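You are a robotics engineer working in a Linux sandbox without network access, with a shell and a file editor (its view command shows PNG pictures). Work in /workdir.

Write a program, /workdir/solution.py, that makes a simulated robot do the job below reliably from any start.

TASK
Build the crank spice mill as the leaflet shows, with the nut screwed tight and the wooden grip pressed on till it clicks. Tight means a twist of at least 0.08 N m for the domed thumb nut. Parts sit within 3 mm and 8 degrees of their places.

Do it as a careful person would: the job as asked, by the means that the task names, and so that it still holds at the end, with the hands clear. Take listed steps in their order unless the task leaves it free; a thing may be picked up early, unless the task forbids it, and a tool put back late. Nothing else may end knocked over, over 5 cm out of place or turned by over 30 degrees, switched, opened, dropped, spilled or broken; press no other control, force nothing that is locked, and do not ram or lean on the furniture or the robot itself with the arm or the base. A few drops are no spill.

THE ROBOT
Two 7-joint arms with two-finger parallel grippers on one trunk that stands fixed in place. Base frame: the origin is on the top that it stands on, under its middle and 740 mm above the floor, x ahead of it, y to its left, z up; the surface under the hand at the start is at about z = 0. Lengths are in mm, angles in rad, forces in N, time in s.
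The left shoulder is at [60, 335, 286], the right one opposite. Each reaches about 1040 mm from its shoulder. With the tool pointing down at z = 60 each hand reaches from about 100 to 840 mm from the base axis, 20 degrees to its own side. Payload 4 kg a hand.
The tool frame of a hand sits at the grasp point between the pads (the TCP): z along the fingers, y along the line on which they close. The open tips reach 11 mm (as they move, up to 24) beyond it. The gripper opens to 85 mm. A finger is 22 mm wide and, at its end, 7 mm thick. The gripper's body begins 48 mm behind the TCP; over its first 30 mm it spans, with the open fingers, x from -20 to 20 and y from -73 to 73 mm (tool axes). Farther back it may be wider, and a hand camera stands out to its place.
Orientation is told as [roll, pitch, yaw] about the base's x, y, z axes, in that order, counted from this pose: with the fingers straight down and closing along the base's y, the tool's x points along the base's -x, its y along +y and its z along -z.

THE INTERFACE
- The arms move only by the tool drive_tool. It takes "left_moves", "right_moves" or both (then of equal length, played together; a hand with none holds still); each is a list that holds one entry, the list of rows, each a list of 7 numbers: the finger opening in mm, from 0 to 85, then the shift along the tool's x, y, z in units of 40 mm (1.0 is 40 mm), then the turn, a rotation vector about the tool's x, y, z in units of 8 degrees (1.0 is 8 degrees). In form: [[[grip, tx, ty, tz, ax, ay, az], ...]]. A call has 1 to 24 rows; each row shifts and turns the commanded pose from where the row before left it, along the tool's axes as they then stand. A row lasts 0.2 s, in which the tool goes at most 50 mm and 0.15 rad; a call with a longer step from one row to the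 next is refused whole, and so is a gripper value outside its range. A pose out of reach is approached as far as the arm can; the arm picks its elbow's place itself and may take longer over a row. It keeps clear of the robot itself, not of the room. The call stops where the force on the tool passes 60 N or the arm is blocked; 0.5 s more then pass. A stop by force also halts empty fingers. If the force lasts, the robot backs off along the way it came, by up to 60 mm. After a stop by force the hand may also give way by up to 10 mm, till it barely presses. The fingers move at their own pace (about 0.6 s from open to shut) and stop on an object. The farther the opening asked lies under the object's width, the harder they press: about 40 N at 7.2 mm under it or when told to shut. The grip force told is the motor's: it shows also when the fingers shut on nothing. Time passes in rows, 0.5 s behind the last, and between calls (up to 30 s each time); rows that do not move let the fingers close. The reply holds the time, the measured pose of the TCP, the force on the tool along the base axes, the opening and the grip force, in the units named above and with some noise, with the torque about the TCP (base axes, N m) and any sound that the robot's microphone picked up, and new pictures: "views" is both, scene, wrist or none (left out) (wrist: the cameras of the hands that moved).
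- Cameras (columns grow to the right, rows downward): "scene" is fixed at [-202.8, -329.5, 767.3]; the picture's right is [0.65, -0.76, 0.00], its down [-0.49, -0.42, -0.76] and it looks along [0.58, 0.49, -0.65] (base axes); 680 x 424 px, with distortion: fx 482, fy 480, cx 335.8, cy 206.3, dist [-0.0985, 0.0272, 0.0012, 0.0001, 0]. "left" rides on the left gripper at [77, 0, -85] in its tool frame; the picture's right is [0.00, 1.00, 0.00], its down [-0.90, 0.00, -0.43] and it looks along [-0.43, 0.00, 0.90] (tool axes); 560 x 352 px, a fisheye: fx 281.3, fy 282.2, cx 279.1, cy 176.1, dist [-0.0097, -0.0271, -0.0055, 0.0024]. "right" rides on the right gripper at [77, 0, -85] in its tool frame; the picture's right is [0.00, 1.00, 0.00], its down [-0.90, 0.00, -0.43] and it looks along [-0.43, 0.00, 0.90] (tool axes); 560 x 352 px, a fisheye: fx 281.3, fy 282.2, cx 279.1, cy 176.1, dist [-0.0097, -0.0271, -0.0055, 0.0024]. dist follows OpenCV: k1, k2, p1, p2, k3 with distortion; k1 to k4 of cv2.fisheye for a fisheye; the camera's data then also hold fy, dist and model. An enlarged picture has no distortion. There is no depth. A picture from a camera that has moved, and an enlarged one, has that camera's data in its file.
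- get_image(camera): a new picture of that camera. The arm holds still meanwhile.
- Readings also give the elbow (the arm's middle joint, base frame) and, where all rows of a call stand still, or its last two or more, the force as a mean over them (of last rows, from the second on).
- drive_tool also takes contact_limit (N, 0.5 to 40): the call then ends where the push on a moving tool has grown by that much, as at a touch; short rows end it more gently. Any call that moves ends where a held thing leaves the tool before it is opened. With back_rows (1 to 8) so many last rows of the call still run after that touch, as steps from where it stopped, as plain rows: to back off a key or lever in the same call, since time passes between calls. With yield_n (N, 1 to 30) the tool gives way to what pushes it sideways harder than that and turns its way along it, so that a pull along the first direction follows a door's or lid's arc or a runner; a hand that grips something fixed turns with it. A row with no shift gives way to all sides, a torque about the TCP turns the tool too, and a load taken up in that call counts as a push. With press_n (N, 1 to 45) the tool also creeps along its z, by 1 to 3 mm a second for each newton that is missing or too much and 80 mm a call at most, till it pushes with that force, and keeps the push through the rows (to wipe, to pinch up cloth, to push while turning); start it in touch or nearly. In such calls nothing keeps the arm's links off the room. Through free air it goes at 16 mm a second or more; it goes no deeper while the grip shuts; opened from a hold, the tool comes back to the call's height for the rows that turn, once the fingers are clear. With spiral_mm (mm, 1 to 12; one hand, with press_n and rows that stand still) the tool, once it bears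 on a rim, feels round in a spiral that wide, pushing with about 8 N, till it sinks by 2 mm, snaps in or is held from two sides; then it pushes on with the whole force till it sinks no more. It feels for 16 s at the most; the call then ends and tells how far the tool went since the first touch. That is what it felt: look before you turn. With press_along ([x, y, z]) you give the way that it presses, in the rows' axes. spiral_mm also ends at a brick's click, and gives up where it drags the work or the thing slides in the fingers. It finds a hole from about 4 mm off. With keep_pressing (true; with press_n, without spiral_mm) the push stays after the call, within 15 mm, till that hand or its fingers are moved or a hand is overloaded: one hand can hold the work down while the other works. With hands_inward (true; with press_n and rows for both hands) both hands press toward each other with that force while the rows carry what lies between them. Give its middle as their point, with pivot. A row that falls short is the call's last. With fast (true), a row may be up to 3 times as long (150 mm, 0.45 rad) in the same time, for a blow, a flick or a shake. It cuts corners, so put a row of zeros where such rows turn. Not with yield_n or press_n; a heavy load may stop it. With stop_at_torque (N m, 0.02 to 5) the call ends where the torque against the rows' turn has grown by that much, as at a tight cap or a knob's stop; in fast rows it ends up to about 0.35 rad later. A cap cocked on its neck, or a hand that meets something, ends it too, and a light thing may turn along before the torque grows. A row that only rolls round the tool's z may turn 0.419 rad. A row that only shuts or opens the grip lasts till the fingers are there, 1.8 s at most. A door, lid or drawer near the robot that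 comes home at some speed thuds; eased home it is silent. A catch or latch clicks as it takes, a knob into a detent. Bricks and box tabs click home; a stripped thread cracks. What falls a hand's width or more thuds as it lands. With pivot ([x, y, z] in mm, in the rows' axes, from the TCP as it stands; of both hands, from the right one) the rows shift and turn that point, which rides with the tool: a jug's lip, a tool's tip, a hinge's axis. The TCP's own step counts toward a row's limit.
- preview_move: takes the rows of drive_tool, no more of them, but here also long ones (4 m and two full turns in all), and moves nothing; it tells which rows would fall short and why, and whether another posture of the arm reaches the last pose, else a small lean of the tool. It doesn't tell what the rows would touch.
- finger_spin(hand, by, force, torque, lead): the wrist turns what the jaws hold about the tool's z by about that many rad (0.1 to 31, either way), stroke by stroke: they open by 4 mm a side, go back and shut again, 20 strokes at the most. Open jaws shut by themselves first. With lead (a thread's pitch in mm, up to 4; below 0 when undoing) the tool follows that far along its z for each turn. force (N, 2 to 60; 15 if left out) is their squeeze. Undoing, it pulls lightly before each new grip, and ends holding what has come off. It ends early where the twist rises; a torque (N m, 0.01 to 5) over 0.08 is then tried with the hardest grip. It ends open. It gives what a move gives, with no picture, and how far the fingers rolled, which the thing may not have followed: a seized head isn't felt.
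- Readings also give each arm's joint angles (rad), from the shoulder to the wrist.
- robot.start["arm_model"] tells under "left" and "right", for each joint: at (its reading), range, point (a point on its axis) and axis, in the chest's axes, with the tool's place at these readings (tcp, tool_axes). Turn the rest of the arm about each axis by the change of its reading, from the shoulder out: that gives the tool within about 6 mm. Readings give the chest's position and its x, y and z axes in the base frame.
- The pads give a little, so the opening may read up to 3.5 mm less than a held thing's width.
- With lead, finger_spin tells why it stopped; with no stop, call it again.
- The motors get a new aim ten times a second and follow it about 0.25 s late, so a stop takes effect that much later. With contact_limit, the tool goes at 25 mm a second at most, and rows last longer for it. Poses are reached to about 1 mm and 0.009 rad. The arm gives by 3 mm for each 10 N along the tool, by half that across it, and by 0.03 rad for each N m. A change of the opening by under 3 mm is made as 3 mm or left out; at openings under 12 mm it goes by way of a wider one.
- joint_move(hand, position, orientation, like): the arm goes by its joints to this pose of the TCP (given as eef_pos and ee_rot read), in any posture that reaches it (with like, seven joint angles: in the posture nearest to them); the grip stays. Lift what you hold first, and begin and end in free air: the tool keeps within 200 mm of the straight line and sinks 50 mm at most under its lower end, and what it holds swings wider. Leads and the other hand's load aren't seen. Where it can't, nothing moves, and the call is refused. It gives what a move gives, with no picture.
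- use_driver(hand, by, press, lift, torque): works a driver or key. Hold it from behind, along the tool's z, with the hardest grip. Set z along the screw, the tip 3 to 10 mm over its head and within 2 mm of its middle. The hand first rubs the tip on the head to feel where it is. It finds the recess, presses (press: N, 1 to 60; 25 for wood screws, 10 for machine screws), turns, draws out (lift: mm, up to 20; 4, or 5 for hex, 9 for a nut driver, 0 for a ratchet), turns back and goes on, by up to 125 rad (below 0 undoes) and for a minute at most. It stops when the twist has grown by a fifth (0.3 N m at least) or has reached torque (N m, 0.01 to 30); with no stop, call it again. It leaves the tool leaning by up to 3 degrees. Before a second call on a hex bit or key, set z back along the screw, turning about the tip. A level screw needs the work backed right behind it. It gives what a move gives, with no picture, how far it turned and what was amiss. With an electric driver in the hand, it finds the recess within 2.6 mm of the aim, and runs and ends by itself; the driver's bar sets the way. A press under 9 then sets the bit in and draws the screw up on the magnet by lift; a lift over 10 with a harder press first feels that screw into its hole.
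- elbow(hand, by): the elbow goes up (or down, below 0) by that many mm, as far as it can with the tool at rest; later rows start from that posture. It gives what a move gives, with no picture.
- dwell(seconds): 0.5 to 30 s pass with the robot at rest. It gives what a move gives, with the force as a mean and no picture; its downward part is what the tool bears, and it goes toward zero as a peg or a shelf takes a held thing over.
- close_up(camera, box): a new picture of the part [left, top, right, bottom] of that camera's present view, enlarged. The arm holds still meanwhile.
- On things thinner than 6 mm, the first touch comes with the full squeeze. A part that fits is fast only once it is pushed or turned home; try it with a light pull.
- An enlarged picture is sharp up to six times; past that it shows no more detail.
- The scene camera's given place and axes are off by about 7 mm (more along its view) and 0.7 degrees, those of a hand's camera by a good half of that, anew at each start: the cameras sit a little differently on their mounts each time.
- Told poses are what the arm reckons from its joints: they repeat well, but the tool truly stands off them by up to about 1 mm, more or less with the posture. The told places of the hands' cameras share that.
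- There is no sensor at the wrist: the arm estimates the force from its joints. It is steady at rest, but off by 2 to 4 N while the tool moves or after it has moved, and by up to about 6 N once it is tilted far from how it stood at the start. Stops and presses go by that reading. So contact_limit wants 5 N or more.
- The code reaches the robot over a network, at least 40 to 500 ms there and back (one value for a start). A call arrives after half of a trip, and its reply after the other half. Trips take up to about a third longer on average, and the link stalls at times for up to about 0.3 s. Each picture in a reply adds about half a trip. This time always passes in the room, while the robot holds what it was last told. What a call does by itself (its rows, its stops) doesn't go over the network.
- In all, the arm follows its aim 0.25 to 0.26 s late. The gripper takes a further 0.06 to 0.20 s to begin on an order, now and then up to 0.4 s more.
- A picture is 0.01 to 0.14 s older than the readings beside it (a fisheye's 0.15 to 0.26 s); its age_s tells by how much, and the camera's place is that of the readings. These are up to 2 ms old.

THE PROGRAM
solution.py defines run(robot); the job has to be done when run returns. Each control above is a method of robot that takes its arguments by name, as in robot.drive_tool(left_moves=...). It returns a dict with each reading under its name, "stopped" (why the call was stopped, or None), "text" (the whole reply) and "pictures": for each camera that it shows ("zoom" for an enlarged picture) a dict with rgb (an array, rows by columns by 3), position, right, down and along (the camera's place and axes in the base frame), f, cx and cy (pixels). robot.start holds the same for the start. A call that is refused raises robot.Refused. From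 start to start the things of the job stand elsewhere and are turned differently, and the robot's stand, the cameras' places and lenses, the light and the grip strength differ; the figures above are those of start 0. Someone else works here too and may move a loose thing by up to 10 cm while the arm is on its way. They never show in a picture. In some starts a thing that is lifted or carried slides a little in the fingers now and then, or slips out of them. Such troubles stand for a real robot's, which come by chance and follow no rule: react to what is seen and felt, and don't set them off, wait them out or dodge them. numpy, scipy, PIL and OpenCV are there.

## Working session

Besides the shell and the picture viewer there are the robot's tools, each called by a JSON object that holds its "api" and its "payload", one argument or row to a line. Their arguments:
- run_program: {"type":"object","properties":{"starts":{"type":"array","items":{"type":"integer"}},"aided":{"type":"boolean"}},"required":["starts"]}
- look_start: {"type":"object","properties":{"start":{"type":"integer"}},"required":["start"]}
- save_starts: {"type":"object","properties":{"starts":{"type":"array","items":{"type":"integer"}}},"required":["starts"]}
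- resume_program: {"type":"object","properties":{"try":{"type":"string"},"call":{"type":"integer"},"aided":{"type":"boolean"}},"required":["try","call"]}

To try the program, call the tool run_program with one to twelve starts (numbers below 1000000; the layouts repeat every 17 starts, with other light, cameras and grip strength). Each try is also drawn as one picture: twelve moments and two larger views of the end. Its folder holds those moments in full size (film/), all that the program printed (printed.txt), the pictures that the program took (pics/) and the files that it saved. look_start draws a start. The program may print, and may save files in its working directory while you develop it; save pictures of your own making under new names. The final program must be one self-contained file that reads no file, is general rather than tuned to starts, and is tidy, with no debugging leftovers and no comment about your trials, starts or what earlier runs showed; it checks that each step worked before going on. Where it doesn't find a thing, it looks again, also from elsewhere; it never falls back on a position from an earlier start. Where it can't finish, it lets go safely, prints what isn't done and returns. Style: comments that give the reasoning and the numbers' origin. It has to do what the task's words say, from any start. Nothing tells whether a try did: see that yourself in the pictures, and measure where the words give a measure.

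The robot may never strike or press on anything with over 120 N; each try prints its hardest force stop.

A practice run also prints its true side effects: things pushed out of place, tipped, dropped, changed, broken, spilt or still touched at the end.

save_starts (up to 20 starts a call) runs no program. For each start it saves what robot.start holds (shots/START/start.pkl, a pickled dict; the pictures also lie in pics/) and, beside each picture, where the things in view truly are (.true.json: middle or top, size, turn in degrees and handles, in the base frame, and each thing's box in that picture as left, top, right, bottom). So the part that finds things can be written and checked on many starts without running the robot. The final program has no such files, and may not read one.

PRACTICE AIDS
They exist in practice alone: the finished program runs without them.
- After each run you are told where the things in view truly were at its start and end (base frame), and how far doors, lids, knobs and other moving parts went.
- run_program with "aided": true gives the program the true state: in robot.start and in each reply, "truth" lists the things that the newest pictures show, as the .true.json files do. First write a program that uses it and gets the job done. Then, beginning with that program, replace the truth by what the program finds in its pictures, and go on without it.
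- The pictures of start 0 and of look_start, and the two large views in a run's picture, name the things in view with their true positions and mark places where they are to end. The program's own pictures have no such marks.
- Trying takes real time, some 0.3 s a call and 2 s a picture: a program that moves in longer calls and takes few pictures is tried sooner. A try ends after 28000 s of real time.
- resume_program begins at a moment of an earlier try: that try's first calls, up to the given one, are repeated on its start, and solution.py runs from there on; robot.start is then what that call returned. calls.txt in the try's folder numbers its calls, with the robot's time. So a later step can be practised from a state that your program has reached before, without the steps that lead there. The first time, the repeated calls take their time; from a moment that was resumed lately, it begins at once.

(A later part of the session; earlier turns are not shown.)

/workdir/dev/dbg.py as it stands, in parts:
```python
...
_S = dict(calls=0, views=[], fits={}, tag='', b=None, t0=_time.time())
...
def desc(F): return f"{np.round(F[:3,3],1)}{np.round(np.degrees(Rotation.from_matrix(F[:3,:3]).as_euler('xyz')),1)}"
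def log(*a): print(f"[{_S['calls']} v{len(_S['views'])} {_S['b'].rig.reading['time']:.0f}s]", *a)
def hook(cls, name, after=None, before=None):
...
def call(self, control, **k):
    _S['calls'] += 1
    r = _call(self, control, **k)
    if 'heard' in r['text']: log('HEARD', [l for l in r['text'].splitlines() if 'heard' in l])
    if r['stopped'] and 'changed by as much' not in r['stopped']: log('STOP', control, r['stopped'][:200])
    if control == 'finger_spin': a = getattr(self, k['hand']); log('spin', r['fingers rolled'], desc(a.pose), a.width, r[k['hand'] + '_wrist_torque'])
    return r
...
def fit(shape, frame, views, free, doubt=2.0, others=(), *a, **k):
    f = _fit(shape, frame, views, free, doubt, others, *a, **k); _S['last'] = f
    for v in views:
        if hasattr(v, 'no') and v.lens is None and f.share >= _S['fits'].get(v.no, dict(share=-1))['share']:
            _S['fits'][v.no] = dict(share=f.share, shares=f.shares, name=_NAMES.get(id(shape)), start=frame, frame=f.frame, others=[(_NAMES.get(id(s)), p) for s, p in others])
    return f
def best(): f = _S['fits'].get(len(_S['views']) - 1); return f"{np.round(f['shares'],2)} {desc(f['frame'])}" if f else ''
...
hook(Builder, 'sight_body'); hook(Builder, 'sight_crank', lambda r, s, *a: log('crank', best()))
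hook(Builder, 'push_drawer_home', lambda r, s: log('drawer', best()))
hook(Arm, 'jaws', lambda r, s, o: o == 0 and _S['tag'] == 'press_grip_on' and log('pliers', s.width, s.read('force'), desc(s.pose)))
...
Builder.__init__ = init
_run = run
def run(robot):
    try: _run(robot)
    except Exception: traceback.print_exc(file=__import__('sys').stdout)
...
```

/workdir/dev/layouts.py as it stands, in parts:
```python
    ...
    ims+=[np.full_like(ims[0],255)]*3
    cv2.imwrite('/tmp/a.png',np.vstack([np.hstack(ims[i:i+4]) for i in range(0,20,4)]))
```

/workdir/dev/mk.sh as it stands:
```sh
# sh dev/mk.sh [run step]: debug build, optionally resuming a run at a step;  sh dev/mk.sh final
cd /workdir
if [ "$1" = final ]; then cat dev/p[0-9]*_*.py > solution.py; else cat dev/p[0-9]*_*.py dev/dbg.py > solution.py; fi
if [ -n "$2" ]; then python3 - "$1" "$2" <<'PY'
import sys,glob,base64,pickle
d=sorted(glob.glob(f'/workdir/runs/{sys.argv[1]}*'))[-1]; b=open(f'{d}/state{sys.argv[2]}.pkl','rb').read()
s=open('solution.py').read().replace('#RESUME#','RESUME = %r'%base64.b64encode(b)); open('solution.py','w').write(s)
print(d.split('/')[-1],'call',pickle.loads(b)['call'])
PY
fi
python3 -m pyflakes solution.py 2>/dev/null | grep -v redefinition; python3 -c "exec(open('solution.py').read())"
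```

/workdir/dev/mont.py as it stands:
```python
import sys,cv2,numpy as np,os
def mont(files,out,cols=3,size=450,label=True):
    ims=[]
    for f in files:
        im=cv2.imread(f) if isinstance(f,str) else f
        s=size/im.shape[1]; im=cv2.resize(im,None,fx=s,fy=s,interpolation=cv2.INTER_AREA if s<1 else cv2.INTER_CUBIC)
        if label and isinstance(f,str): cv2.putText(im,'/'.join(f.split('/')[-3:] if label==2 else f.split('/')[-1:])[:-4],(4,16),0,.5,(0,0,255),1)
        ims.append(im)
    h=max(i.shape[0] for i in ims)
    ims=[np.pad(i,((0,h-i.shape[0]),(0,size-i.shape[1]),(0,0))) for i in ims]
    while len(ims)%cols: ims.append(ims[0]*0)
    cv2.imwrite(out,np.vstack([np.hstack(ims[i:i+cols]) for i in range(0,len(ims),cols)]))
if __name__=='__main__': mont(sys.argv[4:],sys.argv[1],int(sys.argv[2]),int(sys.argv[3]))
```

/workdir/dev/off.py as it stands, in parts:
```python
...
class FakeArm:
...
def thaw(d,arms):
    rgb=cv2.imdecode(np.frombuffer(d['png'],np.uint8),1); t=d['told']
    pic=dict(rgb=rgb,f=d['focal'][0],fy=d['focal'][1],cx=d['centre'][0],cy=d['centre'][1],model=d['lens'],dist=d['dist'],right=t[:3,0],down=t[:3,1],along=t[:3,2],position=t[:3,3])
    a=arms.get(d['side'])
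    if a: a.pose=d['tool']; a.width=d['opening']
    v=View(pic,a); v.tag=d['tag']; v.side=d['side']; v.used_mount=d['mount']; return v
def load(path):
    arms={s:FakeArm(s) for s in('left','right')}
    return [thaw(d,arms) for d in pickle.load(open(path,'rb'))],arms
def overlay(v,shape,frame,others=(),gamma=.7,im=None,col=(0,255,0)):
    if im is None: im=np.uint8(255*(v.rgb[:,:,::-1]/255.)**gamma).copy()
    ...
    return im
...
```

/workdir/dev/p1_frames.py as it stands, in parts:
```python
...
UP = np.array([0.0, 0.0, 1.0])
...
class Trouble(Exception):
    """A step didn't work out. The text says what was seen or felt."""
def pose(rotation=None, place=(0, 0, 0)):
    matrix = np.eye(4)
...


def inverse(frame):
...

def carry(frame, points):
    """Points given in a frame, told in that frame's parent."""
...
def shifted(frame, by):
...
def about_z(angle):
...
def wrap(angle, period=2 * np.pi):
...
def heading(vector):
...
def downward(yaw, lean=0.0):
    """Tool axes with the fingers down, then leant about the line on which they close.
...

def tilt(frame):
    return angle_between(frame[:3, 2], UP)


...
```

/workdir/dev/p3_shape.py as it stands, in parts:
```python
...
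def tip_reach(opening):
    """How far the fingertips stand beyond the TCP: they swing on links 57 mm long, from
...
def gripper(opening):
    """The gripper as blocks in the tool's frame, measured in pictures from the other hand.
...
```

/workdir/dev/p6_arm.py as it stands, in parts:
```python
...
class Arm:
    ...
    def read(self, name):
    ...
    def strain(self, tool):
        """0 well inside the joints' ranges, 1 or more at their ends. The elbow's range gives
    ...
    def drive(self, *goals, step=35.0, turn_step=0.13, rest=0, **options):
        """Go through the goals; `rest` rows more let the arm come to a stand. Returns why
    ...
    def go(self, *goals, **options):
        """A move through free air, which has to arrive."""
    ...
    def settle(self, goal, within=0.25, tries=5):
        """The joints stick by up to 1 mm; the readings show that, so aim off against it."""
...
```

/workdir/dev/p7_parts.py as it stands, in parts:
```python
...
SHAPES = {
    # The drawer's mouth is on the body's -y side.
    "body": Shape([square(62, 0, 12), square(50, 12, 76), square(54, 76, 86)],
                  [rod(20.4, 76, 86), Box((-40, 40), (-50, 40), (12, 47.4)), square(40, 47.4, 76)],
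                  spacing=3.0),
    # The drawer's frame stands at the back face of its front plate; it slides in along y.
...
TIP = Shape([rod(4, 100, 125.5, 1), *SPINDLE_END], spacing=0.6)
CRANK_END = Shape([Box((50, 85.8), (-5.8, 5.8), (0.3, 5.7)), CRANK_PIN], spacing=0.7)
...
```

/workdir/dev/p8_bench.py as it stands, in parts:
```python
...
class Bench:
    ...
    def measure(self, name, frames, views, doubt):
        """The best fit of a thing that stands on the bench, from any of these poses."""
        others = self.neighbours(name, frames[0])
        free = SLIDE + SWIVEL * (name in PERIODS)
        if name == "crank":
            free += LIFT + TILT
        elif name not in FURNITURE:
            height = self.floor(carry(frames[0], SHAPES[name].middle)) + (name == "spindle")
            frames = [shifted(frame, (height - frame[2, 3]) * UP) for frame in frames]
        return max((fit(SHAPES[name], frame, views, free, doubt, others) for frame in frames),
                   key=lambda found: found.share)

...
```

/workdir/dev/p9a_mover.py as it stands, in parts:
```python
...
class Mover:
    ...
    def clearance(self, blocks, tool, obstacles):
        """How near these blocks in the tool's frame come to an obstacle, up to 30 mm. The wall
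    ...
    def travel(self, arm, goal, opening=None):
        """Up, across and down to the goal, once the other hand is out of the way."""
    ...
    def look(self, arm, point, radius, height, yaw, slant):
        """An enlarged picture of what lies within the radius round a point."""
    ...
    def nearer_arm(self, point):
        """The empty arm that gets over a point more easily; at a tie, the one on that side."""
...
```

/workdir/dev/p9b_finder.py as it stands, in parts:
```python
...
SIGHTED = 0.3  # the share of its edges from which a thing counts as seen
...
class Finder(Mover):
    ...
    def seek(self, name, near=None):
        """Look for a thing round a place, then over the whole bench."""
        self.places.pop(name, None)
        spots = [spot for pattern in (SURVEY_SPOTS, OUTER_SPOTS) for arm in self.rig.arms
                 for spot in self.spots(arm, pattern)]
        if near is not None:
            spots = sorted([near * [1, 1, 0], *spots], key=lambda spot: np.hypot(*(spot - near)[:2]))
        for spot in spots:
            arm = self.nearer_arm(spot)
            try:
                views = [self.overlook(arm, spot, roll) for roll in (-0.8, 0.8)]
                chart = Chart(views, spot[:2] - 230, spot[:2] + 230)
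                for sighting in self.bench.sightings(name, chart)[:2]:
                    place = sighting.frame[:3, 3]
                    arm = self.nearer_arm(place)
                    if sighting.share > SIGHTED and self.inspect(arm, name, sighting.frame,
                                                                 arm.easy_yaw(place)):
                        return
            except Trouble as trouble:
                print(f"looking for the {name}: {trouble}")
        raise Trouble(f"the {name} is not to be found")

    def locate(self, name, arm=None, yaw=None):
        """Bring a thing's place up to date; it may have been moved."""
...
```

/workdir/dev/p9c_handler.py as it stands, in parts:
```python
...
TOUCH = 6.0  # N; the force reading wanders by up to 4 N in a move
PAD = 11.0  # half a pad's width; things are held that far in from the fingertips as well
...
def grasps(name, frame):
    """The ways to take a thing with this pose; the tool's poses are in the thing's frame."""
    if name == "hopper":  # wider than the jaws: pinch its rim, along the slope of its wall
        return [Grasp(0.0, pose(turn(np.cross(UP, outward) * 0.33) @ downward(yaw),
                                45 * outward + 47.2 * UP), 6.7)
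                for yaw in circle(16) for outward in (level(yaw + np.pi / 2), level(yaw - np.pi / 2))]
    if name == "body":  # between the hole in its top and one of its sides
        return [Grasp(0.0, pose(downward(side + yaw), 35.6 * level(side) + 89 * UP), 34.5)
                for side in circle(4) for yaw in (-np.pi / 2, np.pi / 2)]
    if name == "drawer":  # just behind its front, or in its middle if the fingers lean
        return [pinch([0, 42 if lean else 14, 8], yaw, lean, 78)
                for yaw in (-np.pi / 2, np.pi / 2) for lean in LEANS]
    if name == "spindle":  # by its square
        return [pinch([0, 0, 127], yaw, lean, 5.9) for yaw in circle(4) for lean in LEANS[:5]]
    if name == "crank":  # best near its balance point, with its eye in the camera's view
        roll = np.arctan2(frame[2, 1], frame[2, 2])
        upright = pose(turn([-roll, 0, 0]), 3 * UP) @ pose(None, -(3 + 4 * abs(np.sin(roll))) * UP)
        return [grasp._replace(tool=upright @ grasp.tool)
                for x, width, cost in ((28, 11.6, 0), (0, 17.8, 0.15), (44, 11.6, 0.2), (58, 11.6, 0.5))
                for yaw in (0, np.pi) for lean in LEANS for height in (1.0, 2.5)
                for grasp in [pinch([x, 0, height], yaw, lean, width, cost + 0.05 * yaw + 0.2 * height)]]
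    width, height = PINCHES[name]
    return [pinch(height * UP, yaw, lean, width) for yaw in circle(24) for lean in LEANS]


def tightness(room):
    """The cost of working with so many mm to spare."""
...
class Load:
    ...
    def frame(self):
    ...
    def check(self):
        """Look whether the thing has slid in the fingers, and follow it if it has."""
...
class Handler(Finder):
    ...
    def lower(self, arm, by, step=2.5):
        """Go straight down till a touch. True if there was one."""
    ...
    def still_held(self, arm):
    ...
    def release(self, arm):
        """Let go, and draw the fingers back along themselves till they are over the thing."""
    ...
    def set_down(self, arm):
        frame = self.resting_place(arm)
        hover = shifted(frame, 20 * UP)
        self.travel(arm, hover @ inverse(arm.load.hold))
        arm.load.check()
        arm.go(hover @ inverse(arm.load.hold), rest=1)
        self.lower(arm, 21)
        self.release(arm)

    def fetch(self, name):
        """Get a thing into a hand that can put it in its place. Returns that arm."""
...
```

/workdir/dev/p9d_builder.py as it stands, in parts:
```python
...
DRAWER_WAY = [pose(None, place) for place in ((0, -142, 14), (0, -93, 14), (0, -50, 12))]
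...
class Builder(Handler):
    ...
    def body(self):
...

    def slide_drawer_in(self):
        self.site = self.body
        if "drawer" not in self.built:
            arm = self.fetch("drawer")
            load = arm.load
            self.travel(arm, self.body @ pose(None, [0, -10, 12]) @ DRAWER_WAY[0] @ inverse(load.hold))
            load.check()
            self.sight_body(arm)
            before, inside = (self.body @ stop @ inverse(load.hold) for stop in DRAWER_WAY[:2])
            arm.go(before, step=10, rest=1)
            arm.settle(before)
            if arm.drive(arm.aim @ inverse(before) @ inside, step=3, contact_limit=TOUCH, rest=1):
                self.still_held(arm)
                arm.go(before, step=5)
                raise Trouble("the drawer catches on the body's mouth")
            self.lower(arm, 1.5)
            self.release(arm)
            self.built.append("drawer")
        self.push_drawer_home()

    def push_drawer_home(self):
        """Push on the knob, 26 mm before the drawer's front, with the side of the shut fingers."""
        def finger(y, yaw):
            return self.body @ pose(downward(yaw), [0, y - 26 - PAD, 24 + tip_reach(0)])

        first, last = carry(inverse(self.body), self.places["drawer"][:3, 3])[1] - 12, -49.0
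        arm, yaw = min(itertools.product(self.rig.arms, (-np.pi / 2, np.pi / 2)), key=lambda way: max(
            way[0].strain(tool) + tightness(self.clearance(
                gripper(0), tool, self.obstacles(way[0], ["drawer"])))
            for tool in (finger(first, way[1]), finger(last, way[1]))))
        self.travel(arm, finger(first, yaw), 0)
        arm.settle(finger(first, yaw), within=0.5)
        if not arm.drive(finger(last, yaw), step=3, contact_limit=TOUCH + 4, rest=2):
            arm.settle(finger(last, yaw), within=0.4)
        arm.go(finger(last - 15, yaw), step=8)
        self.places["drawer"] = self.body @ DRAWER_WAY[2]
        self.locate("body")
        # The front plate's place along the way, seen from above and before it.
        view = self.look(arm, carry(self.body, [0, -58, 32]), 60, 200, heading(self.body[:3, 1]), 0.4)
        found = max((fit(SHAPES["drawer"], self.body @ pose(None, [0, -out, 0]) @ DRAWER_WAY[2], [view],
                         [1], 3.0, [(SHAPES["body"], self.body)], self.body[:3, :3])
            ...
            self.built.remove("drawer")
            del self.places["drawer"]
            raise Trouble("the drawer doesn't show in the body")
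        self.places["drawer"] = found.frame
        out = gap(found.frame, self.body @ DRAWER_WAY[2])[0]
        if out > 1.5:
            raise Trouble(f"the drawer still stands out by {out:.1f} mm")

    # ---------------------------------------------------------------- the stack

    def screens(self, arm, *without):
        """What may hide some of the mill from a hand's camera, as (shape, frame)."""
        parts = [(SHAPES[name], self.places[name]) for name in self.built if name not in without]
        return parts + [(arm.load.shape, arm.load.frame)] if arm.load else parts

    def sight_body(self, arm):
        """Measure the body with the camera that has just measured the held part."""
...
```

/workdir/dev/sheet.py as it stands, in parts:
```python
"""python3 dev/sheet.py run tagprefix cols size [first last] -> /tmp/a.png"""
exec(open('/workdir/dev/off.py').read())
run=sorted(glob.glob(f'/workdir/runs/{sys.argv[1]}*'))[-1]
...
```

```bash
cd /workdir; head -50 runs/022_start0/printed.txt | cut -c1-200; python3 - <<'EOF'
s=open('/workdir/dev/dbg.py').read()
s=s.replace('''def log(*a): print(f"[{_S['calls']} v{len(_S['views'])} {_S['b'].rig.reading['time']:.0f}s]", *a)''','''_print = print; _LOG = open('log.txt', 'w')
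def log(*a): _print(f"[{_S['calls']} v{len(_S['views'])} {_S['b'].rig.reading['time']:.0f}s]", *a, file=_LOG, flush=True)
def print(*a):
    log(*a)
    if not a[0].startswith('done'): _print(a[0][:110])''')
open('/workdir/dev/dbg.py','w').write(s)
EOF
cat > dev/ov.py <<'EOF'
"""python3 dev/ov.py run cols size view_no... -> /tmp/a.png ; green = best fit, red = start"""
exec(open('/workdir/dev/off.py').read())
run=sorted(glob.glob(f'/workdir/runs/{sys.argv[1]}*'))[-1]
D=pickle.load(open(run+'/D.pkl','rb')); F=pickle.load(open(run+'/F.pkl','rb')); ALL=SHAPES|dict(TIP=TIP,CRANK_END=CRANK_END)
ims=[]; nos=[]
for a in sys.argv[4:]:
    nos+=list(range(int(a.split('-')[0]),int(a.split('-')[1])+1)) if '-' in a else [int(a)]
for i in nos:
    d=D[i]; arms={s:FakeArm(s) for s in('left','right')}; v=thaw(d,arms); v.arm.mount=d['mount']
    im=np.uint8(255*(v.rgb[:,:,::-1]/255.)**.7).copy(); f=F.get(i); t=f"{i} {d['tag']}"
    if f and not os.environ.get('RAW'):
        overlay(v,ALL[f['name']],f['frame'],[(ALL[n],p) for n,p in f['others']],im=im); t+=f" {f['name']} {f['share']:.2f}"
    cv2.putText(im,t,(4,22),0,.7,(0,0,255),2); ims.append(im)
mont(ims,'/tmp/a.png',int(sys.argv[2]),int(sys.argv[3]))
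EOF
OMP_NUM_THREADS=1 python3 dev/ov.py 022 4 400 44-51
```

```text
[0 v0 0s] STEP 0 real 0s
[31 v32 122s]    body [433.4 170.6   0. ][0.  0.  9.2]
[31 v32 122s]    leaflet [527.4 164.4   0. ][  0.   0. -90.]
[31 v32 122s]    burr tray [350.4 441.8   0. ][  0.    0.  -94.1]
[31 v32 122s]    crank tray [338.2 -28.2   0. ][  0.    0.  -93.7]
[31 v32 122s]    drawer [235.7 399.8   4. ][  0.    0.  -94.1]
[31 v32 122s]    hopper [382.9 490.2   4. ][0. 0. 0.]
[31 v32 122s]    cover [260.    6.9   4. ][0. 0. 0.]
[31 v32 122s]    spindle [445.9 384.1   5. ][0. 0. 0.]
[31 v32 122s]    ring burr [273.9 539.2   4. ][0. 0. 0.]
[31 v32 122s]    crank [471.8 -85.   16.4][-19.9  10.8 -67.7]
[31 v32 122s]    setting ring [363.6 -29.6   4. ][0. 0. 0.]
[31 v32 122s]    nut [359.9 -87.5   4. ][0. 0. 0.]
[31 v32 122s]    grip [225.3 -93.8   4. ][0. 0. 0.]
[31 v32 122s]    collar [366.7  25.    4. ][0. 0. 0.]
[31 v32 122s] mount left [-3.6 -2.3 -0.8][-0.2 -0.5  0.2]
[31 v32 122s] mount right [ 4.   1.6 -0.4][ 0.2  0.1 -0.3]
done: look over the bench
[31 v32 122s] STEP 1 real 152s
[34 v34 162s] inspect left body True [0.6  0.67] [433.6 170.9   0. ][0.  0.  9.2]
[36 v35 170s] mouth True [433.6 170.9   0. ][  0.    0.  -80.8]
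[36 v35 170s] site [420.  170.9   0. ][  0.   0. -90.] []
[36 v35 170s] grasp body left cost 0.0 [439.3 135.7  89. ][180.    0.    9.2] open 54 strain 0.0
[47 v37 192s] held body w 33.3 [0.57] [433.1 172.7   0.4][  0.1   0.1 -80.7] J [-0.7  0.6 -0.3  1.9  0.2  0.7  0.4]
[48 v37 194s] release body [419.8 171.8   0.3][  0.3   0.  -89.9]
[53 v39 205s] inspect left body True [0.57 0.52] [419.4 171.8   0. ][  0.3   0.  -89.6]
[55 v40 212s] mouth True [419.4 171.8   0. ][  0.3   0.  -89.6]
[55 v40 212s] site [419.4 171.8   0. ][  0.3   0.  -89.6] []
done: stand the body ready
[55 v40 212s] STEP 2 real 224s
[58 v42 224s] inspect left drawer True [0.53 0.63] [235.7 398.9   4. ][  0.    0.  -94.2]
[58 v42 224s] grasp drawer left cost 0.25 [278.2 395.8  27.8][180.   14.3  -4.2] open 85.0 strain 0.11
[63 v44 234s] held drawer w 78.1 [0.56] [236.1 398.9   4.4][ -0.1   0.1 -94.4] J [ 0.1  0.6 -0.1  2.3 -0.   0.5 -0.3]
[65 v45 241s] check drawer 0.55 
[67 v45 246s] lower True [269.7 202.6   0.2][  -0.1   -0.2 -179.7] F [-0.3 -3.8  1.7]
[67 v45 246s] release drawer [269.7 202.6   0.2][  -0.1   -0.2 -179.7]
[73 v47 267s] inspect right drawer True [0.76 0.58] [269.6 202.6   0. ][  -0.1   -0.2 -179.6]
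[73 v47 267s] grasp drawer right cost 0.0 [269.8 188.6  21.5][-179.8   -0.1   90.4] open 85.0 strain 0.0
[87 v49 287s] held drawer w 78.1 [0.6] [270.3 202.   -1. ][   1.     0.1 -179.6] J [ 1.1  0.9 -0.2  1.4  0.2  0.8  0.3]
[90 v50 297s] check drawer 0.63 SLID [0.1 0.2 0.1][ 0.9 -0.1 -0.2]
trouble: the body doesn't show where it stood
[90 v51 297s]    at sight_body < slide_drawer_in < attempt [('left', '[400.3 656.8 250.1][-179.9   -0.2   43.9]', 85.1), ('right', '[278.7 171.   46.6][-180.     0.2 -179.8]', 78.1)]
[92 v52 304s] check drawer 0.65 
trouble: the body doesn't show where it stood
[92 v53 304s]    at sight_body < slide_drawer_in < attempt [('left', '[400.3 656.9 250.2][-179.9   -0.2   43.9]', 85.1), ('right', '[278.6 170.7  45.6][-180.    -0.6 -179.3]', 78.1)]
[94 v54 311s] check drawer 0.65 
trouble: the body doesn't show where it stood
[94 v55 311s]    at sight_body < slide_drawer_in < attempt [('left', '[400.4 656.8 250.2][-179.9   -0.2   43.9]', 85.1), ('right', '[279.3 171.2  45. ][-180.    -0.6 -179.3]', 78.1)]
[96 v56 318s] check drawer 0.63 
trouble: the body doesn't show where it stood
```

View /tmp/a.png

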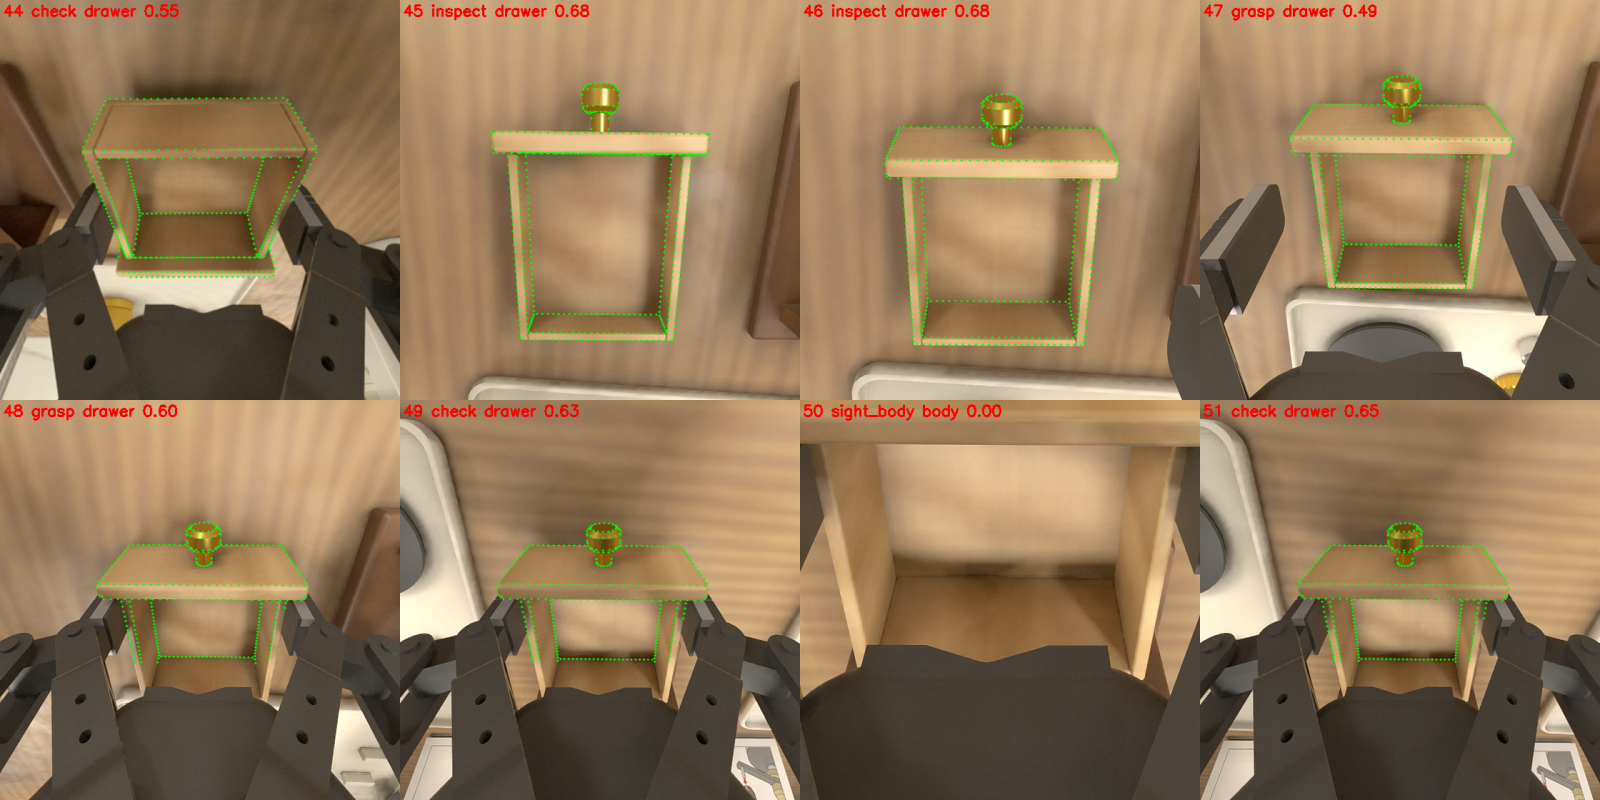

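```bash
cd /workdir/dev; cat > /tmp/sub.py <<'EOF'
import os
def sub(f,a,b,n=1):
    f=[x for x in os.listdir('/workdir/dev') if x.startswith(f)][0]; f='/workdir/dev/'+f
    s=open(f).read(); assert s.count(a)>=1,(f,a); assert n==0 or s.count(a)==1,('many',f,a); open(f,'w').write(s.replace(a,b))
EOF
python3 - <<'EOF'
exec(open('/tmp/sub.py').read())
sub('p9d','''            load.check()
            self.sight_body(arm)
            before''','''            load.check()
            before''')
sub('p8','''            frames = [shifted(frame, (height - frame[2, 3]) * UP) for frame in frames]
''','''            frames = [upright(frame, height) for frame in frames]
''')
sub('p1','''def tilt(frame):''','''def upright(frame, height):
    """The level frame over the same spot and with the same heading, at that height."""
    return pose(about_z(heading(frame[:3, 0])), [*frame[:2, 3], height])


def tilt(frame):''')
EOF
sh mk.sh 022 2
```

```text
022_start0 call 55
```

{"api": "resume_program", "payload": {
  "try": "022_start0",
  "call": 55
}}

```text
start 0: the program ran to its end; ended at 293 s after 98 calls; force stops 0; side effects: none; picture: runs/023_start0/film.png
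truly, at the start (base frame, mm): mill body middle [433.0, 171.0, 43.0], turned -81.0 degrees; grounds drawer middle [266.0, 397.0, 24.0], turned -94.0 degrees; ring burr middle [274.0, 537.0, 19.0], turned 164.0 degrees; burr spindle middle [445.0, 384.0, 78.0], turned -94.0 degrees; brass hopper middle [383.0, 489.0, 29.0], turned -94.0 degrees; hopper cover middle [260.0, 6.0, 17.0], turned -94.0 degrees; spacer collar middle [367.0, 25.0, 10.0], turned -94.0 degrees; setting ring middle [363.0, -30.0, 9.0], turned -94.0 degrees; crank arm middle [490.0, -120.0, 22.0], turned -68.0 degrees; domed thumb nut middle [360.0, -88.0, 14.0], turned -94.0 degrees; crank grip middle [226.0, -95.0, 21.0], turned -46.0 degrees; crank tray middle [338.0, -29.0, 7.0], turned -94.0 degrees; burr tray middle [349.0, 441.0, 8.0], turned -94.0 degrees; leaflet middle [624.0, 164.0, 133.0], turned -90.0 degrees
truly, at the end (base frame, mm): mill body middle [494.0, 175.0, 43.0], turned -91.0 degrees; grounds drawer middle [392.0, 170.0, 26.0], turned -82.0 degrees; ring burr middle [274.0, 537.0, 19.0], turned 164.0 degrees; burr spindle middle [445.0, 384.0, 78.0], turned -94.0 degrees; brass hopper middle [383.0, 489.0, 29.0], turned -94.0 degrees; hopper cover middle [260.0, 6.0, 17.0], turned -94.0 degrees; spacer collar middle [367.0, 25.0, 10.0], turned -94.0 degrees; setting ring middle [363.0, -30.0, 9.0], turned -94.0 degrees; crank arm middle [490.0, -120.0, 22.0], turned -68.0 degrees; domed thumb nut middle [360.0, -88.0, 14.0], turned -94.0 degrees; crank grip middle [226.0, -95.0, 21.0], turned -46.0 degrees; leaflet middle [654.0, 165.0, 133.0], turned -90.0 degrees; crank tray middle [338.0, -29.0, 7.0], turned -94.0 degrees; burr tray middle [349.0, 441.0, 8.0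], turned -94.0 degrees
trouble: the left hand fell 311 mm and 2.34 rad short (stopped in row 20 (left hand): the arm was blocked (han
trouble: the right hand fell 315 mm and 1.99 rad short (out of reach)
trouble: the drawer catches on the body's mouth
the body is not where it was
Traceback (most recent call last):
  File "solution.py", line 2138, in run
    try: _run(robot)
         ~~~~^^^^^^^
  File "solution.py", line 2038, in run
    undone = builder.build()
  File "solution.py", line 2023, in build
    while undone and self.attempt(steps[undone[0]]):
                     ~~~~~~~~~~~~^^^^^^^^^^^^^^^^^^
  File "solution.py", line 2133, in attempt
    return old(step)
  File "solution.py", line 2060, in new
    try: r = old(self, *a, **k)
             ~~~^^^^^^^^^^^^^^^
  File "solution.py", line 2007, in attempt
    step()
    ~~~~^^
  File "solution.py", line 1769, in slide_drawer_in
    self.push_drawer_home()
    ~~~~~~~~~~~~~~~~~~~~~^^
  File "solution.py", line 2060, in new
    try: r = old(self, *a, **k)
             ~~~^^^^^^^^^^^^^^^
  File "solution.py", line 1787, in push_drawer_home
    self.locate("body")
    ~~~~~~~~~~~^^^^^^^^
  File "solution.py", line 1304, in locate
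    self.seek(name, place)
    ~~~~~~~~~^^^^^^^^^^^^^
  File "solution.py", line 2060, in new
    try: r = old(self, *a, **k)
             ~~~^^^^^^^^^^^^^^^
  File "solution.py", line 1289, in seek
    if sighting.share > SIGHTED and self.inspect(arm, name, sighting.frame,
                                    ~~~~~~~~~~~~^^^^^^^^^^^^^^^^^^^^^^^^^^^
  File "solution.py", line 2060, in new
    try: r = old(self, *a, **k)
             ~~~^^^^^^^^^^^^^^^
  File "solution.py", line 1264, in inspect
    self.note(name, found.frame)
    ~~~~~~~~~^^^^^^^^^^^^^^^^^^^
  File "solution.py", line 1271, in note
    self.places[part] = frame @ inverse(self.places["body"]) @ self.places[part]
                                        ~~~~~~~~~~~^^^^^^^^
KeyError: 'body'
```

```bash
cd /workdir; cut -c1-260 runs/023_start0/log.txt | head -40; wc -l solution.py dev/p*_*.py | tail -14; tail -45 runs/023_start0/calls.txt | head -12
```

```text
[57 v0 107s] done: look over the bench
[57 v0 107s] done: stand the body ready
[57 v0 107s] STEP 2 real 94s
[58 v0 113s] STOP drive_tool stopped in row 20 (left hand): the arm was blocked (hand on something outside); the commanded pose is now the measured one
[58 v0 113s] trouble: the left hand fell 311 mm and 2.34 rad short (stopped in row 20 (left hand): the arm was blocked (hand on something outside); the commanded pose is now the measured one)
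[58 v0 113s]    at arrived < go < cross < travel < look < inspect < locate < pick < fetch < slide_drawer_in < attempt [('left', '[455.3 555.9 338.6][-179.7    0.2  129.9]', 85.1), ('right', '[520.1 123.9 245.6][180.    0.  -32.4]', 85.1)]
[61 v2 124s] inspect left drawer True [0.52 0.55] [235.7 398.9   4. ][  0.    0.  -94.1]
[61 v2 124s] grasp drawer left cost 0.25 [278.2 395.9  27.8][180.   14.3  -4.1] open 85.0 strain 0.13
[72 v4 141s] held drawer w 78.1 [0.61] [236.1 398.9   4.3][ -0.1   0.3 -94.4] J [ 0.1  0.6 -0.2  2.3  0.1  0.5 -0.4]
[74 v5 148s] check drawer 0.52 
[76 v5 152s] lower True [239.9 201.3   1. ][  -0.1   -0.  -179.7] F [ 1.5 -3.1  4.4]
[76 v5 152s] release drawer [239.9 201.3   1. ][  -0.1   -0.  -179.7]
[82 v5 169s] trouble: the right hand fell 315 mm and 1.99 rad short (out of reach)
[82 v5 169s]    at arrived < go < cross < travel < look < inspect < locate < pick < fetch < slide_drawer_in < attempt [('left', '[400.5 657.2 249.7][180.    0.   43.8]', 85.1), ('right', '[531.8 166.5 245.7][-179.8   -0.3  -23.9]', 85.1)]
[85 v7 179s] inspect right drawer True [0.78 0.58] [239.7 201.8   0. ][   0.     0.  -179.8]
[85 v7 179s] grasp drawer right cost 0.0 [239.7 187.8  21.5][180.    0.   90.2] open 85.0 strain 0.0
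[97 v9 197s] held drawer w 78.1 [0.57] [240.  201.3  -0.9][   1.     0.1 -179.7] J [ 1.1  0.9 -0.2  1.5  0.2  0.8  0.2]
[100 v10 206s] check drawer 0.65 SLID [0.1 0.3 0.2][ 0.8 -0.2 -0.1]
[108 v10 218s] trouble: the drawer catches on the body's mouth
[108 v10 218s]    at slide_drawer_in < attempt [('left', '[400.5 657.1 249.6][180.    0.   43.7]', 85.1), ('right', '[291.3 171.5  35.6][ 179.9   -0.3 -179.5]', 78.1)]
[110 v11 224s] check drawer 0.6 
[117 v11 236s] lower False [327.2 171.5  11.9][  0.5  -0.1 -89.8] F [-1.  -1.8  1.9]
[117 v11 236s] release drawer [327.2 171.5  11.9][  0.5  -0.1 -89.8]
[132 v13 276s] inspect left body False [0.15 0.11] [421.7 175.7   0. ][  0.    0.  -90.3]
[132 v13 276s] the body is not where it was
[132 v13 276s] seek body
  2140 solution.py
   121 dev/p1_frames.py
    75 dev/p2_view.py
   204 dev/p3_shape.py
   141 dev/p4_fit.py
    89 dev/p5_chart.py
   206 dev/p6_arm.py
    83 dev/p7_parts.py
   103 dev/p8_bench.py
   128 dev/p9a_mover.py
   164 dev/p9b_finder.py
   273 dev/p9c_handler.py
   453 dev/p9d_builder.py
  4180 total
109 205.8 s elbow
110 205.9 s close_up
111 207.4 s drive_tool
112 208.5 s drive_tool
113 209.6 s drive_tool
114 210.7 s drive_tool
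115 211.8 s drive_tool
116 212.9 s drive_tool
117 215.9 s drive_tool
118 217.8 s drive_tool
119 221.5 s drive_tool
120 224.2 s drive_tool
```

View /workdir/runs/023_start0/film.png

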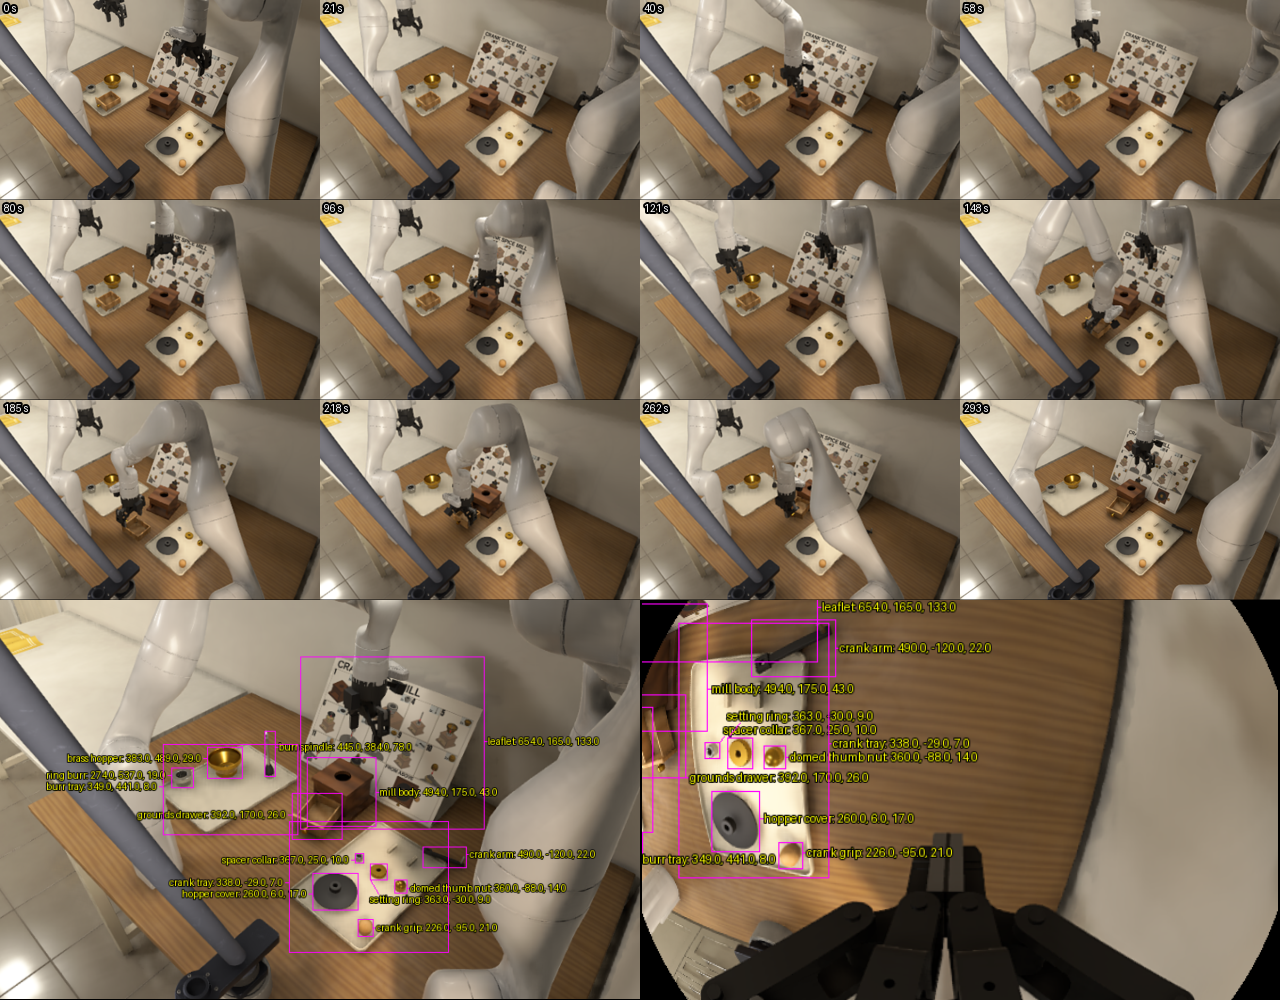

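```bash
cd /workdir/dev; python3 - <<'EOF'
exec(open('/tmp/sub.py').read())
sub('dbg','''    _S['calls'] += 1
    r = _call''','''    r = _call''')
sub('dbg','''_run = run
def run(robot):
    try: _run(robot)''','''class Proxy:
    def __init__(s, r): s.r = r; s.start = r.start; s.Refused = r.Refused
    def __getattr__(s, n):
        def f(**k):
            _S['calls'] += 1; return getattr(s.r, n)(**k)
        return f
_run = run
def run(robot):
    try: _run(Proxy(robot))''')
sub('dbg',"hook(Builder, 'push_drawer_home', lambda r, s: log('drawer', best()))","hook(Builder, 'sight_drawer', lambda r, s: log('drawer', r, best()))")
sub('p9b','''        self.places.pop(name, None)
''','''        if name != "body":
            self.places.pop(name, None)
''')
sub('p9b','''        if name == "body":
            for part in self.built:
                self.places[part] = frame @ inverse(self.places["body"]) @ self.places[part]
''','''        if name == "body":  # its sides look alike, so take the turn nearest to the last one
            old = self.places["body"]
            change = heading(frame[:3, 0]) - heading(old[:3, 0])
            frame = frame @ pose(about_z(wrap(change, np.pi / 2) - change))
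            for part in self.built:
                self.places[part] = frame @ inverse(old) @ self.places[part]
''')
s=open('p9d_builder.py').read()
a=s.index('    def slide_drawer_in'); b=s.index('    # ---------------------------------------------------------------- the stack')
s=s[:a]+'''    def slide_drawer_in(self):
        if "drawer" not in self.built:
            self.enter_drawer()
        out = self.sight_drawer()
        if out > 1.0:
            self.push_drawer(out)
            out = self.sight_drawer()
        if out > 1.5:
            raise Trouble(f"the drawer still stands out by {out:.1f} mm")

    def enter_drawer(self):
        """Slide the drawer half in, which is as far as the fingers beside it can go."""
        arm = self.fetch("drawer")
        load = arm.load
        self.travel(arm, self.body @ pose(None, [0, -10, 12]) @ DRAWER_WAY[0] @ inverse(load.hold))
        load.check()
        before, inside = (self.body @ stop @ inverse(load.hold) for stop in DRAWER_WAY[:2])
        arm.go(before, step=10, rest=1)
        arm.settle(before)
        if arm.drive(arm.aim @ inverse(before) @ inside, step=3, contact_limit=TOUCH, rest=1):
            self.still_held(arm)
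            arm.go(before, step=5)
            raise Trouble("the drawer catches on the body's mouth")
        self.lower(arm, 1.5)
        self.release(arm)
        self.built.append("drawer")

    def sight_drawer(self):
        """Measure how far the drawer stands out of the body."""
        self.locate("body")
        self.site, home = self.body, self.body @ DRAWER_WAY[2]
        front = carry(self.body, [0, -75, 32])
        view = self.look(self.nearer_arm(front), front, 75, 200, heading(self.body[:3, 1]), 0.4)
        found = max((fit(SHAPES["drawer"], home @ pose(None, [0, -out, 0]), [view], [1], 3.0,
                         [(SHAPES["body"], self.body)], self.body[:3, :3])
                     for out in range(0, 49, 8)), key=lambda found: found.share)
        if found.share < SIGHTED:
            self.built.remove("drawer")
            raise Trouble("the drawer doesn't show in the body")
        self.places["drawer"] = found.frame
        return -carry(inverse(home), found.frame[:3, 3])[1]

    def push_drawer(self, out):
        """Push on the knob, 26 mm before the drawer's front, with the side of the shut fingers.
        The body is too light to be felt, so the push goes by measure, 1 mm past home."""
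        def finger(out, yaw):
            return self.body @ pose(downward(yaw), [0, -50 - out - 26 - PAD, 24 + tip_reach(0)])

        def cost(arm, yaw):
            obstacles = self.obstacles(arm, ["drawer"])
            return max(arm.strain(tool) + tightness(self.clearance(gripper(0), tool, obstacles))
                       for tool in (finger(out + 12, yaw), finger(-1, yaw)))

        arm, yaw = min(itertools.product(self.rig.arms, (-np.pi / 2, np.pi / 2)),
                       key=lambda way: cost(*way))
        self.travel(arm, finger(out + 12, yaw), 0)
        arm.settle(finger(out + 12, yaw), within=0.5)
        if not arm.drive(finger(-1, yaw), step=3, contact_limit=TOUCH + 4, rest=2):
            arm.settle(finger(-1, yaw), within=0.4)
        arm.go(finger(14, yaw), step=8)

'''+s[b:]
open('p9d_builder.py','w').write(s)
EOF
grep -n "21[0-3]\.[0-9] s" ../runs/022_start0/calls.txt; sh mk.sh 022 2; cat /tmp/t6.out | cut -c1-330 | tail -n +5 | sed 's/burr tr.*| drawer/drawer/'
```

```text
93:93 210.6 s drive_tool
94:94 212.3 s drive_tool
95:95 212.5 s close_up
022_start0 call 55
21 25s drawer 0.57/0.28 | hopper 0.45/0.27 | cover 0.71/0.22 | spindle 0.54/0.20 | ring bu 0.61/0.29 | crank 0.56/0.32 tilt 3/0 14s | setting 0.57/0.28 | nut 0.54/0.31 | grip 0.47/0.29 | collar 0.56/0.60
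22 28s drawer 0.54/0.23 | hopper 0.42/0.22 | cover 0.71/0.29 | spindle 0.52/0.22 | ring bu 0.42/0.29 | crank 0.59/0.34 tilt 45/46 16s | setting 0.61/0.28 | nut 0.41/0.24 | grip 0.43/0.30 | collar 0.53/0.46
23 26s drawer 0.58/0.26 | hopper 0.40/0.24 | cover 0.67/0.22 | spindle 0.47/0.22 | ring bu 0.60/0.23 | crank 0.65/0.27 tilt 2/0 14s | setting 0.61/0.26 | nut 0.53/0.27 | grip 0.46/0.29 | collar 0.43/0.50
24 25s drawer 0.60/0.20 | hopper 0.39/0.20 | cover 0.64/0.22 | spindle 0.52/0.16 | ring bu 0.66/0.27 | crank 0.48/0.35 tilt 16/20 13s | setting 0.61/0.27 | nut 0.46/0.21 | grip 0.50/0.24 | collar 0.54/0.40
25 27s drawer 0.51/0.20 | hopper 0.31/0.20 OFF 3 0 | cover 0.56/0.20 | spindle 0.45/0.22 | ring bu 0.47/0.26 | crank 0.56/0.31 tilt 2/0 14s | setting 0.57/0.22 | nut 0.41/0.23 | grip 0.47/0.21 | collar 0.50/0.41
26 28s drawer 0.57/0.21 | hopper 0.41/0.21 | cover 0.65/0.20 | spindle 0.49/0.22 | ring bu 0.61/0.15 | crank 0.56/0.30 tilt 13/12 17s | setting 0.61/0.24 | nut 0.44/0.29 | grip 0.45/0.27 | collar 0.48/0.41
27 28s drawer 0.61/0.20 | hopper 0.43/0.21 | cover 0.66/0.27 | spindle 0.50/0.22 | ring bu 0.60/0.26 | crank 0.55/0.31 tilt 12/2 15s | setting 0.58/0.30 | nut 0.51/0.21 | grip 0.50/0.24 | collar 0.49/0.42
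28 28s drawer 0.57/0.25 | hopper 0.36/0.26 | cover 0.67/0.24 | spindle 0.50/0.15 | ring bu 0.58/0.23 | crank 0.53/0.33 tilt 2/0 15s | setting 0.61/0.23 | nut 0.44/0.21 | grip 0.45/0.25 | collar 0.44/0.41
29 23s drawer 0.61/0.26 | hopper 0.43/0.20 | cover 0.60/0.26 | spindle 0.48/0.20 | ring bu 0.62/0.25 | crank 0.58/0.19 tilt 7/0 13s | setting 0.57/0.27 | nut 0.47/0.27 | grip 0.52/0.23 | collar 0.55/0.32
30 25s drawer 0.63/0.22 | hopper 0.43/0.24 | cover 0.67/0.19 | spindle 0.50/0.23 | ring bu 0.63/0.25 | crank 0.59/0.26 tilt 3/0 15s | setting 0.60/0.24 | nut 0.46/0.18 | grip 0.42/0.17 | collar 0.45/0.36
31 25s drawer 0.56/0.20 | hopper 0.41/0.20 | cover 0.68/0.22 | spindle 0.43/0.19 | ring bu 0.58/0.18 | crank 0.61/0.33 tilt 4/0 14s | setting 0.62/0.18 | nut 0.46/0.24 | grip 0.37/0.26 | collar 0.45/0.48
32 27s drawer 0.58/0.20 | hopper 0.38/0.24 | cover 0.69/0.21 | spindle 0.43/0.21 | ring bu 0.57/0.29 | crank 0.61/0.30 tilt 1/0 14s | setting 0.65/0.27 | nut 0.48/0.29 | grip 0.37/0.24 | collar 0.53/0.39
33 23s drawer 0.62/0.21 | hopper 0.40/0.23 | cover 0.68/0.27 | spindle 0.53/0.23 | ring bu 0.55/0.24 | crank 0.62/0.26 tilt 13/0 12s | setting 0.68/0.32 | nut 0.46/0.25 | grip 0.50/0.26 | collar 0.44/0.52
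```

{"api": "resume_program", "payload": {
  "try": "022_start0",
  "call": 95
}}

```text
start 0: the program ran to its end; ended at 848 s after 333 calls; force stops 0; side effects: sm crank is still touched; picture: runs/024_start0/film.png
truly, at the start (base frame, mm): mill body middle [433.0, 171.0, 43.0], turned -81.0 degrees; grounds drawer middle [266.0, 397.0, 24.0], turned -94.0 degrees; ring burr middle [274.0, 537.0, 19.0], turned 164.0 degrees; burr spindle middle [445.0, 384.0, 78.0], turned -94.0 degrees; brass hopper middle [383.0, 489.0, 29.0], turned -94.0 degrees; hopper cover middle [260.0, 6.0, 17.0], turned -94.0 degrees; spacer collar middle [367.0, 25.0, 10.0], turned -94.0 degrees; setting ring middle [363.0, -30.0, 9.0], turned -94.0 degrees; crank arm middle [490.0, -120.0, 22.0], turned -68.0 degrees; domed thumb nut middle [360.0, -88.0, 14.0], turned -94.0 degrees; crank grip middle [226.0, -95.0, 21.0], turned -46.0 degrees; crank tray middle [338.0, -29.0, 7.0], turned -94.0 degrees; burr tray middle [349.0, 441.0, 8.0], turned -94.0 degrees; leaflet middle [624.0, 164.0, 133.0], turned -90.0 degrees
truly, at the end (base frame, mm): mill body middle [421.0, 172.0, 43.0], turned -90.0 degrees; grounds drawer middle [401.0, 172.0, 32.0], turned -90.0 degrees; ring burr middle [421.0, 172.0, 83.0], turned 89.0 degrees; burr spindle middle [421.0, 172.0, 125.0], turned -162.0 degrees; brass hopper middle [421.0, 172.0, 111.0], turned -154.0 degrees; hopper cover middle [421.0, 172.0, 143.0], turned -154.0 degrees; spacer collar middle [420.0, 172.0, 162.0], turned 41.0 degrees; setting ring middle [421.0, 172.0, 173.0], turned -154.0 degrees; crank arm middle [373.0, 175.0, 239.0], turned 98.0 degrees; domed thumb nut middle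 [360.0, -88.0, 14.0], turned -94.0 degrees; crank grip middle [226.0, -95.0, 21.0], turned -46.0 degrees; leaflet middle [624.0, 164.0, 133.0], turned -90.0 degrees; crank tray middle [338.0, -29.0, 7.0], turned -94.0 degrees; burr tray middle [349.0, 441.0, 8.0], turned -94.0 degrees
trouble: the right hand fell 40 mm and 0.33 rad short (out of reach)
trouble: the right hand fell 40 mm and 0.33 rad short (out of reach)
trouble: the right hand fell 40 mm and 0.33 rad short (out of reach)
trouble: the right hand fell 40 mm and 0.33 rad short (out of reach)
trouble: the right hand fell 40 mm and 0.33 rad short (out of reach)
trouble: the right hand fell 262 mm and 0.49 rad short (out of reach)
trouble: the right hand fell 255 mm and 0.46 rad short (out of reach)
trouble: the right hand fell 249 mm and 0.44 rad short (out of reach)
trouble: the right hand fell 242 mm and 0.41 rad short (out of reach)
trouble: the right hand fell 235 mm and 0.39 rad short (out of reach)
trouble: the right hand fell 468 mm and 1.72 rad short (out of reach)
trouble: the right hand fell 466 mm and 1.72 rad short (out of reach)
trouble: the right hand fell 465 mm and 1.72 rad short (out of reach)
trouble: the right hand fell 464 mm and 1.72 rad short (out of reach)
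trouble: the right hand fell 462 mm and 1.72 rad short (out of reach)
not done: put the crank on; screw the nut tight; press the grip on; point the crank
```

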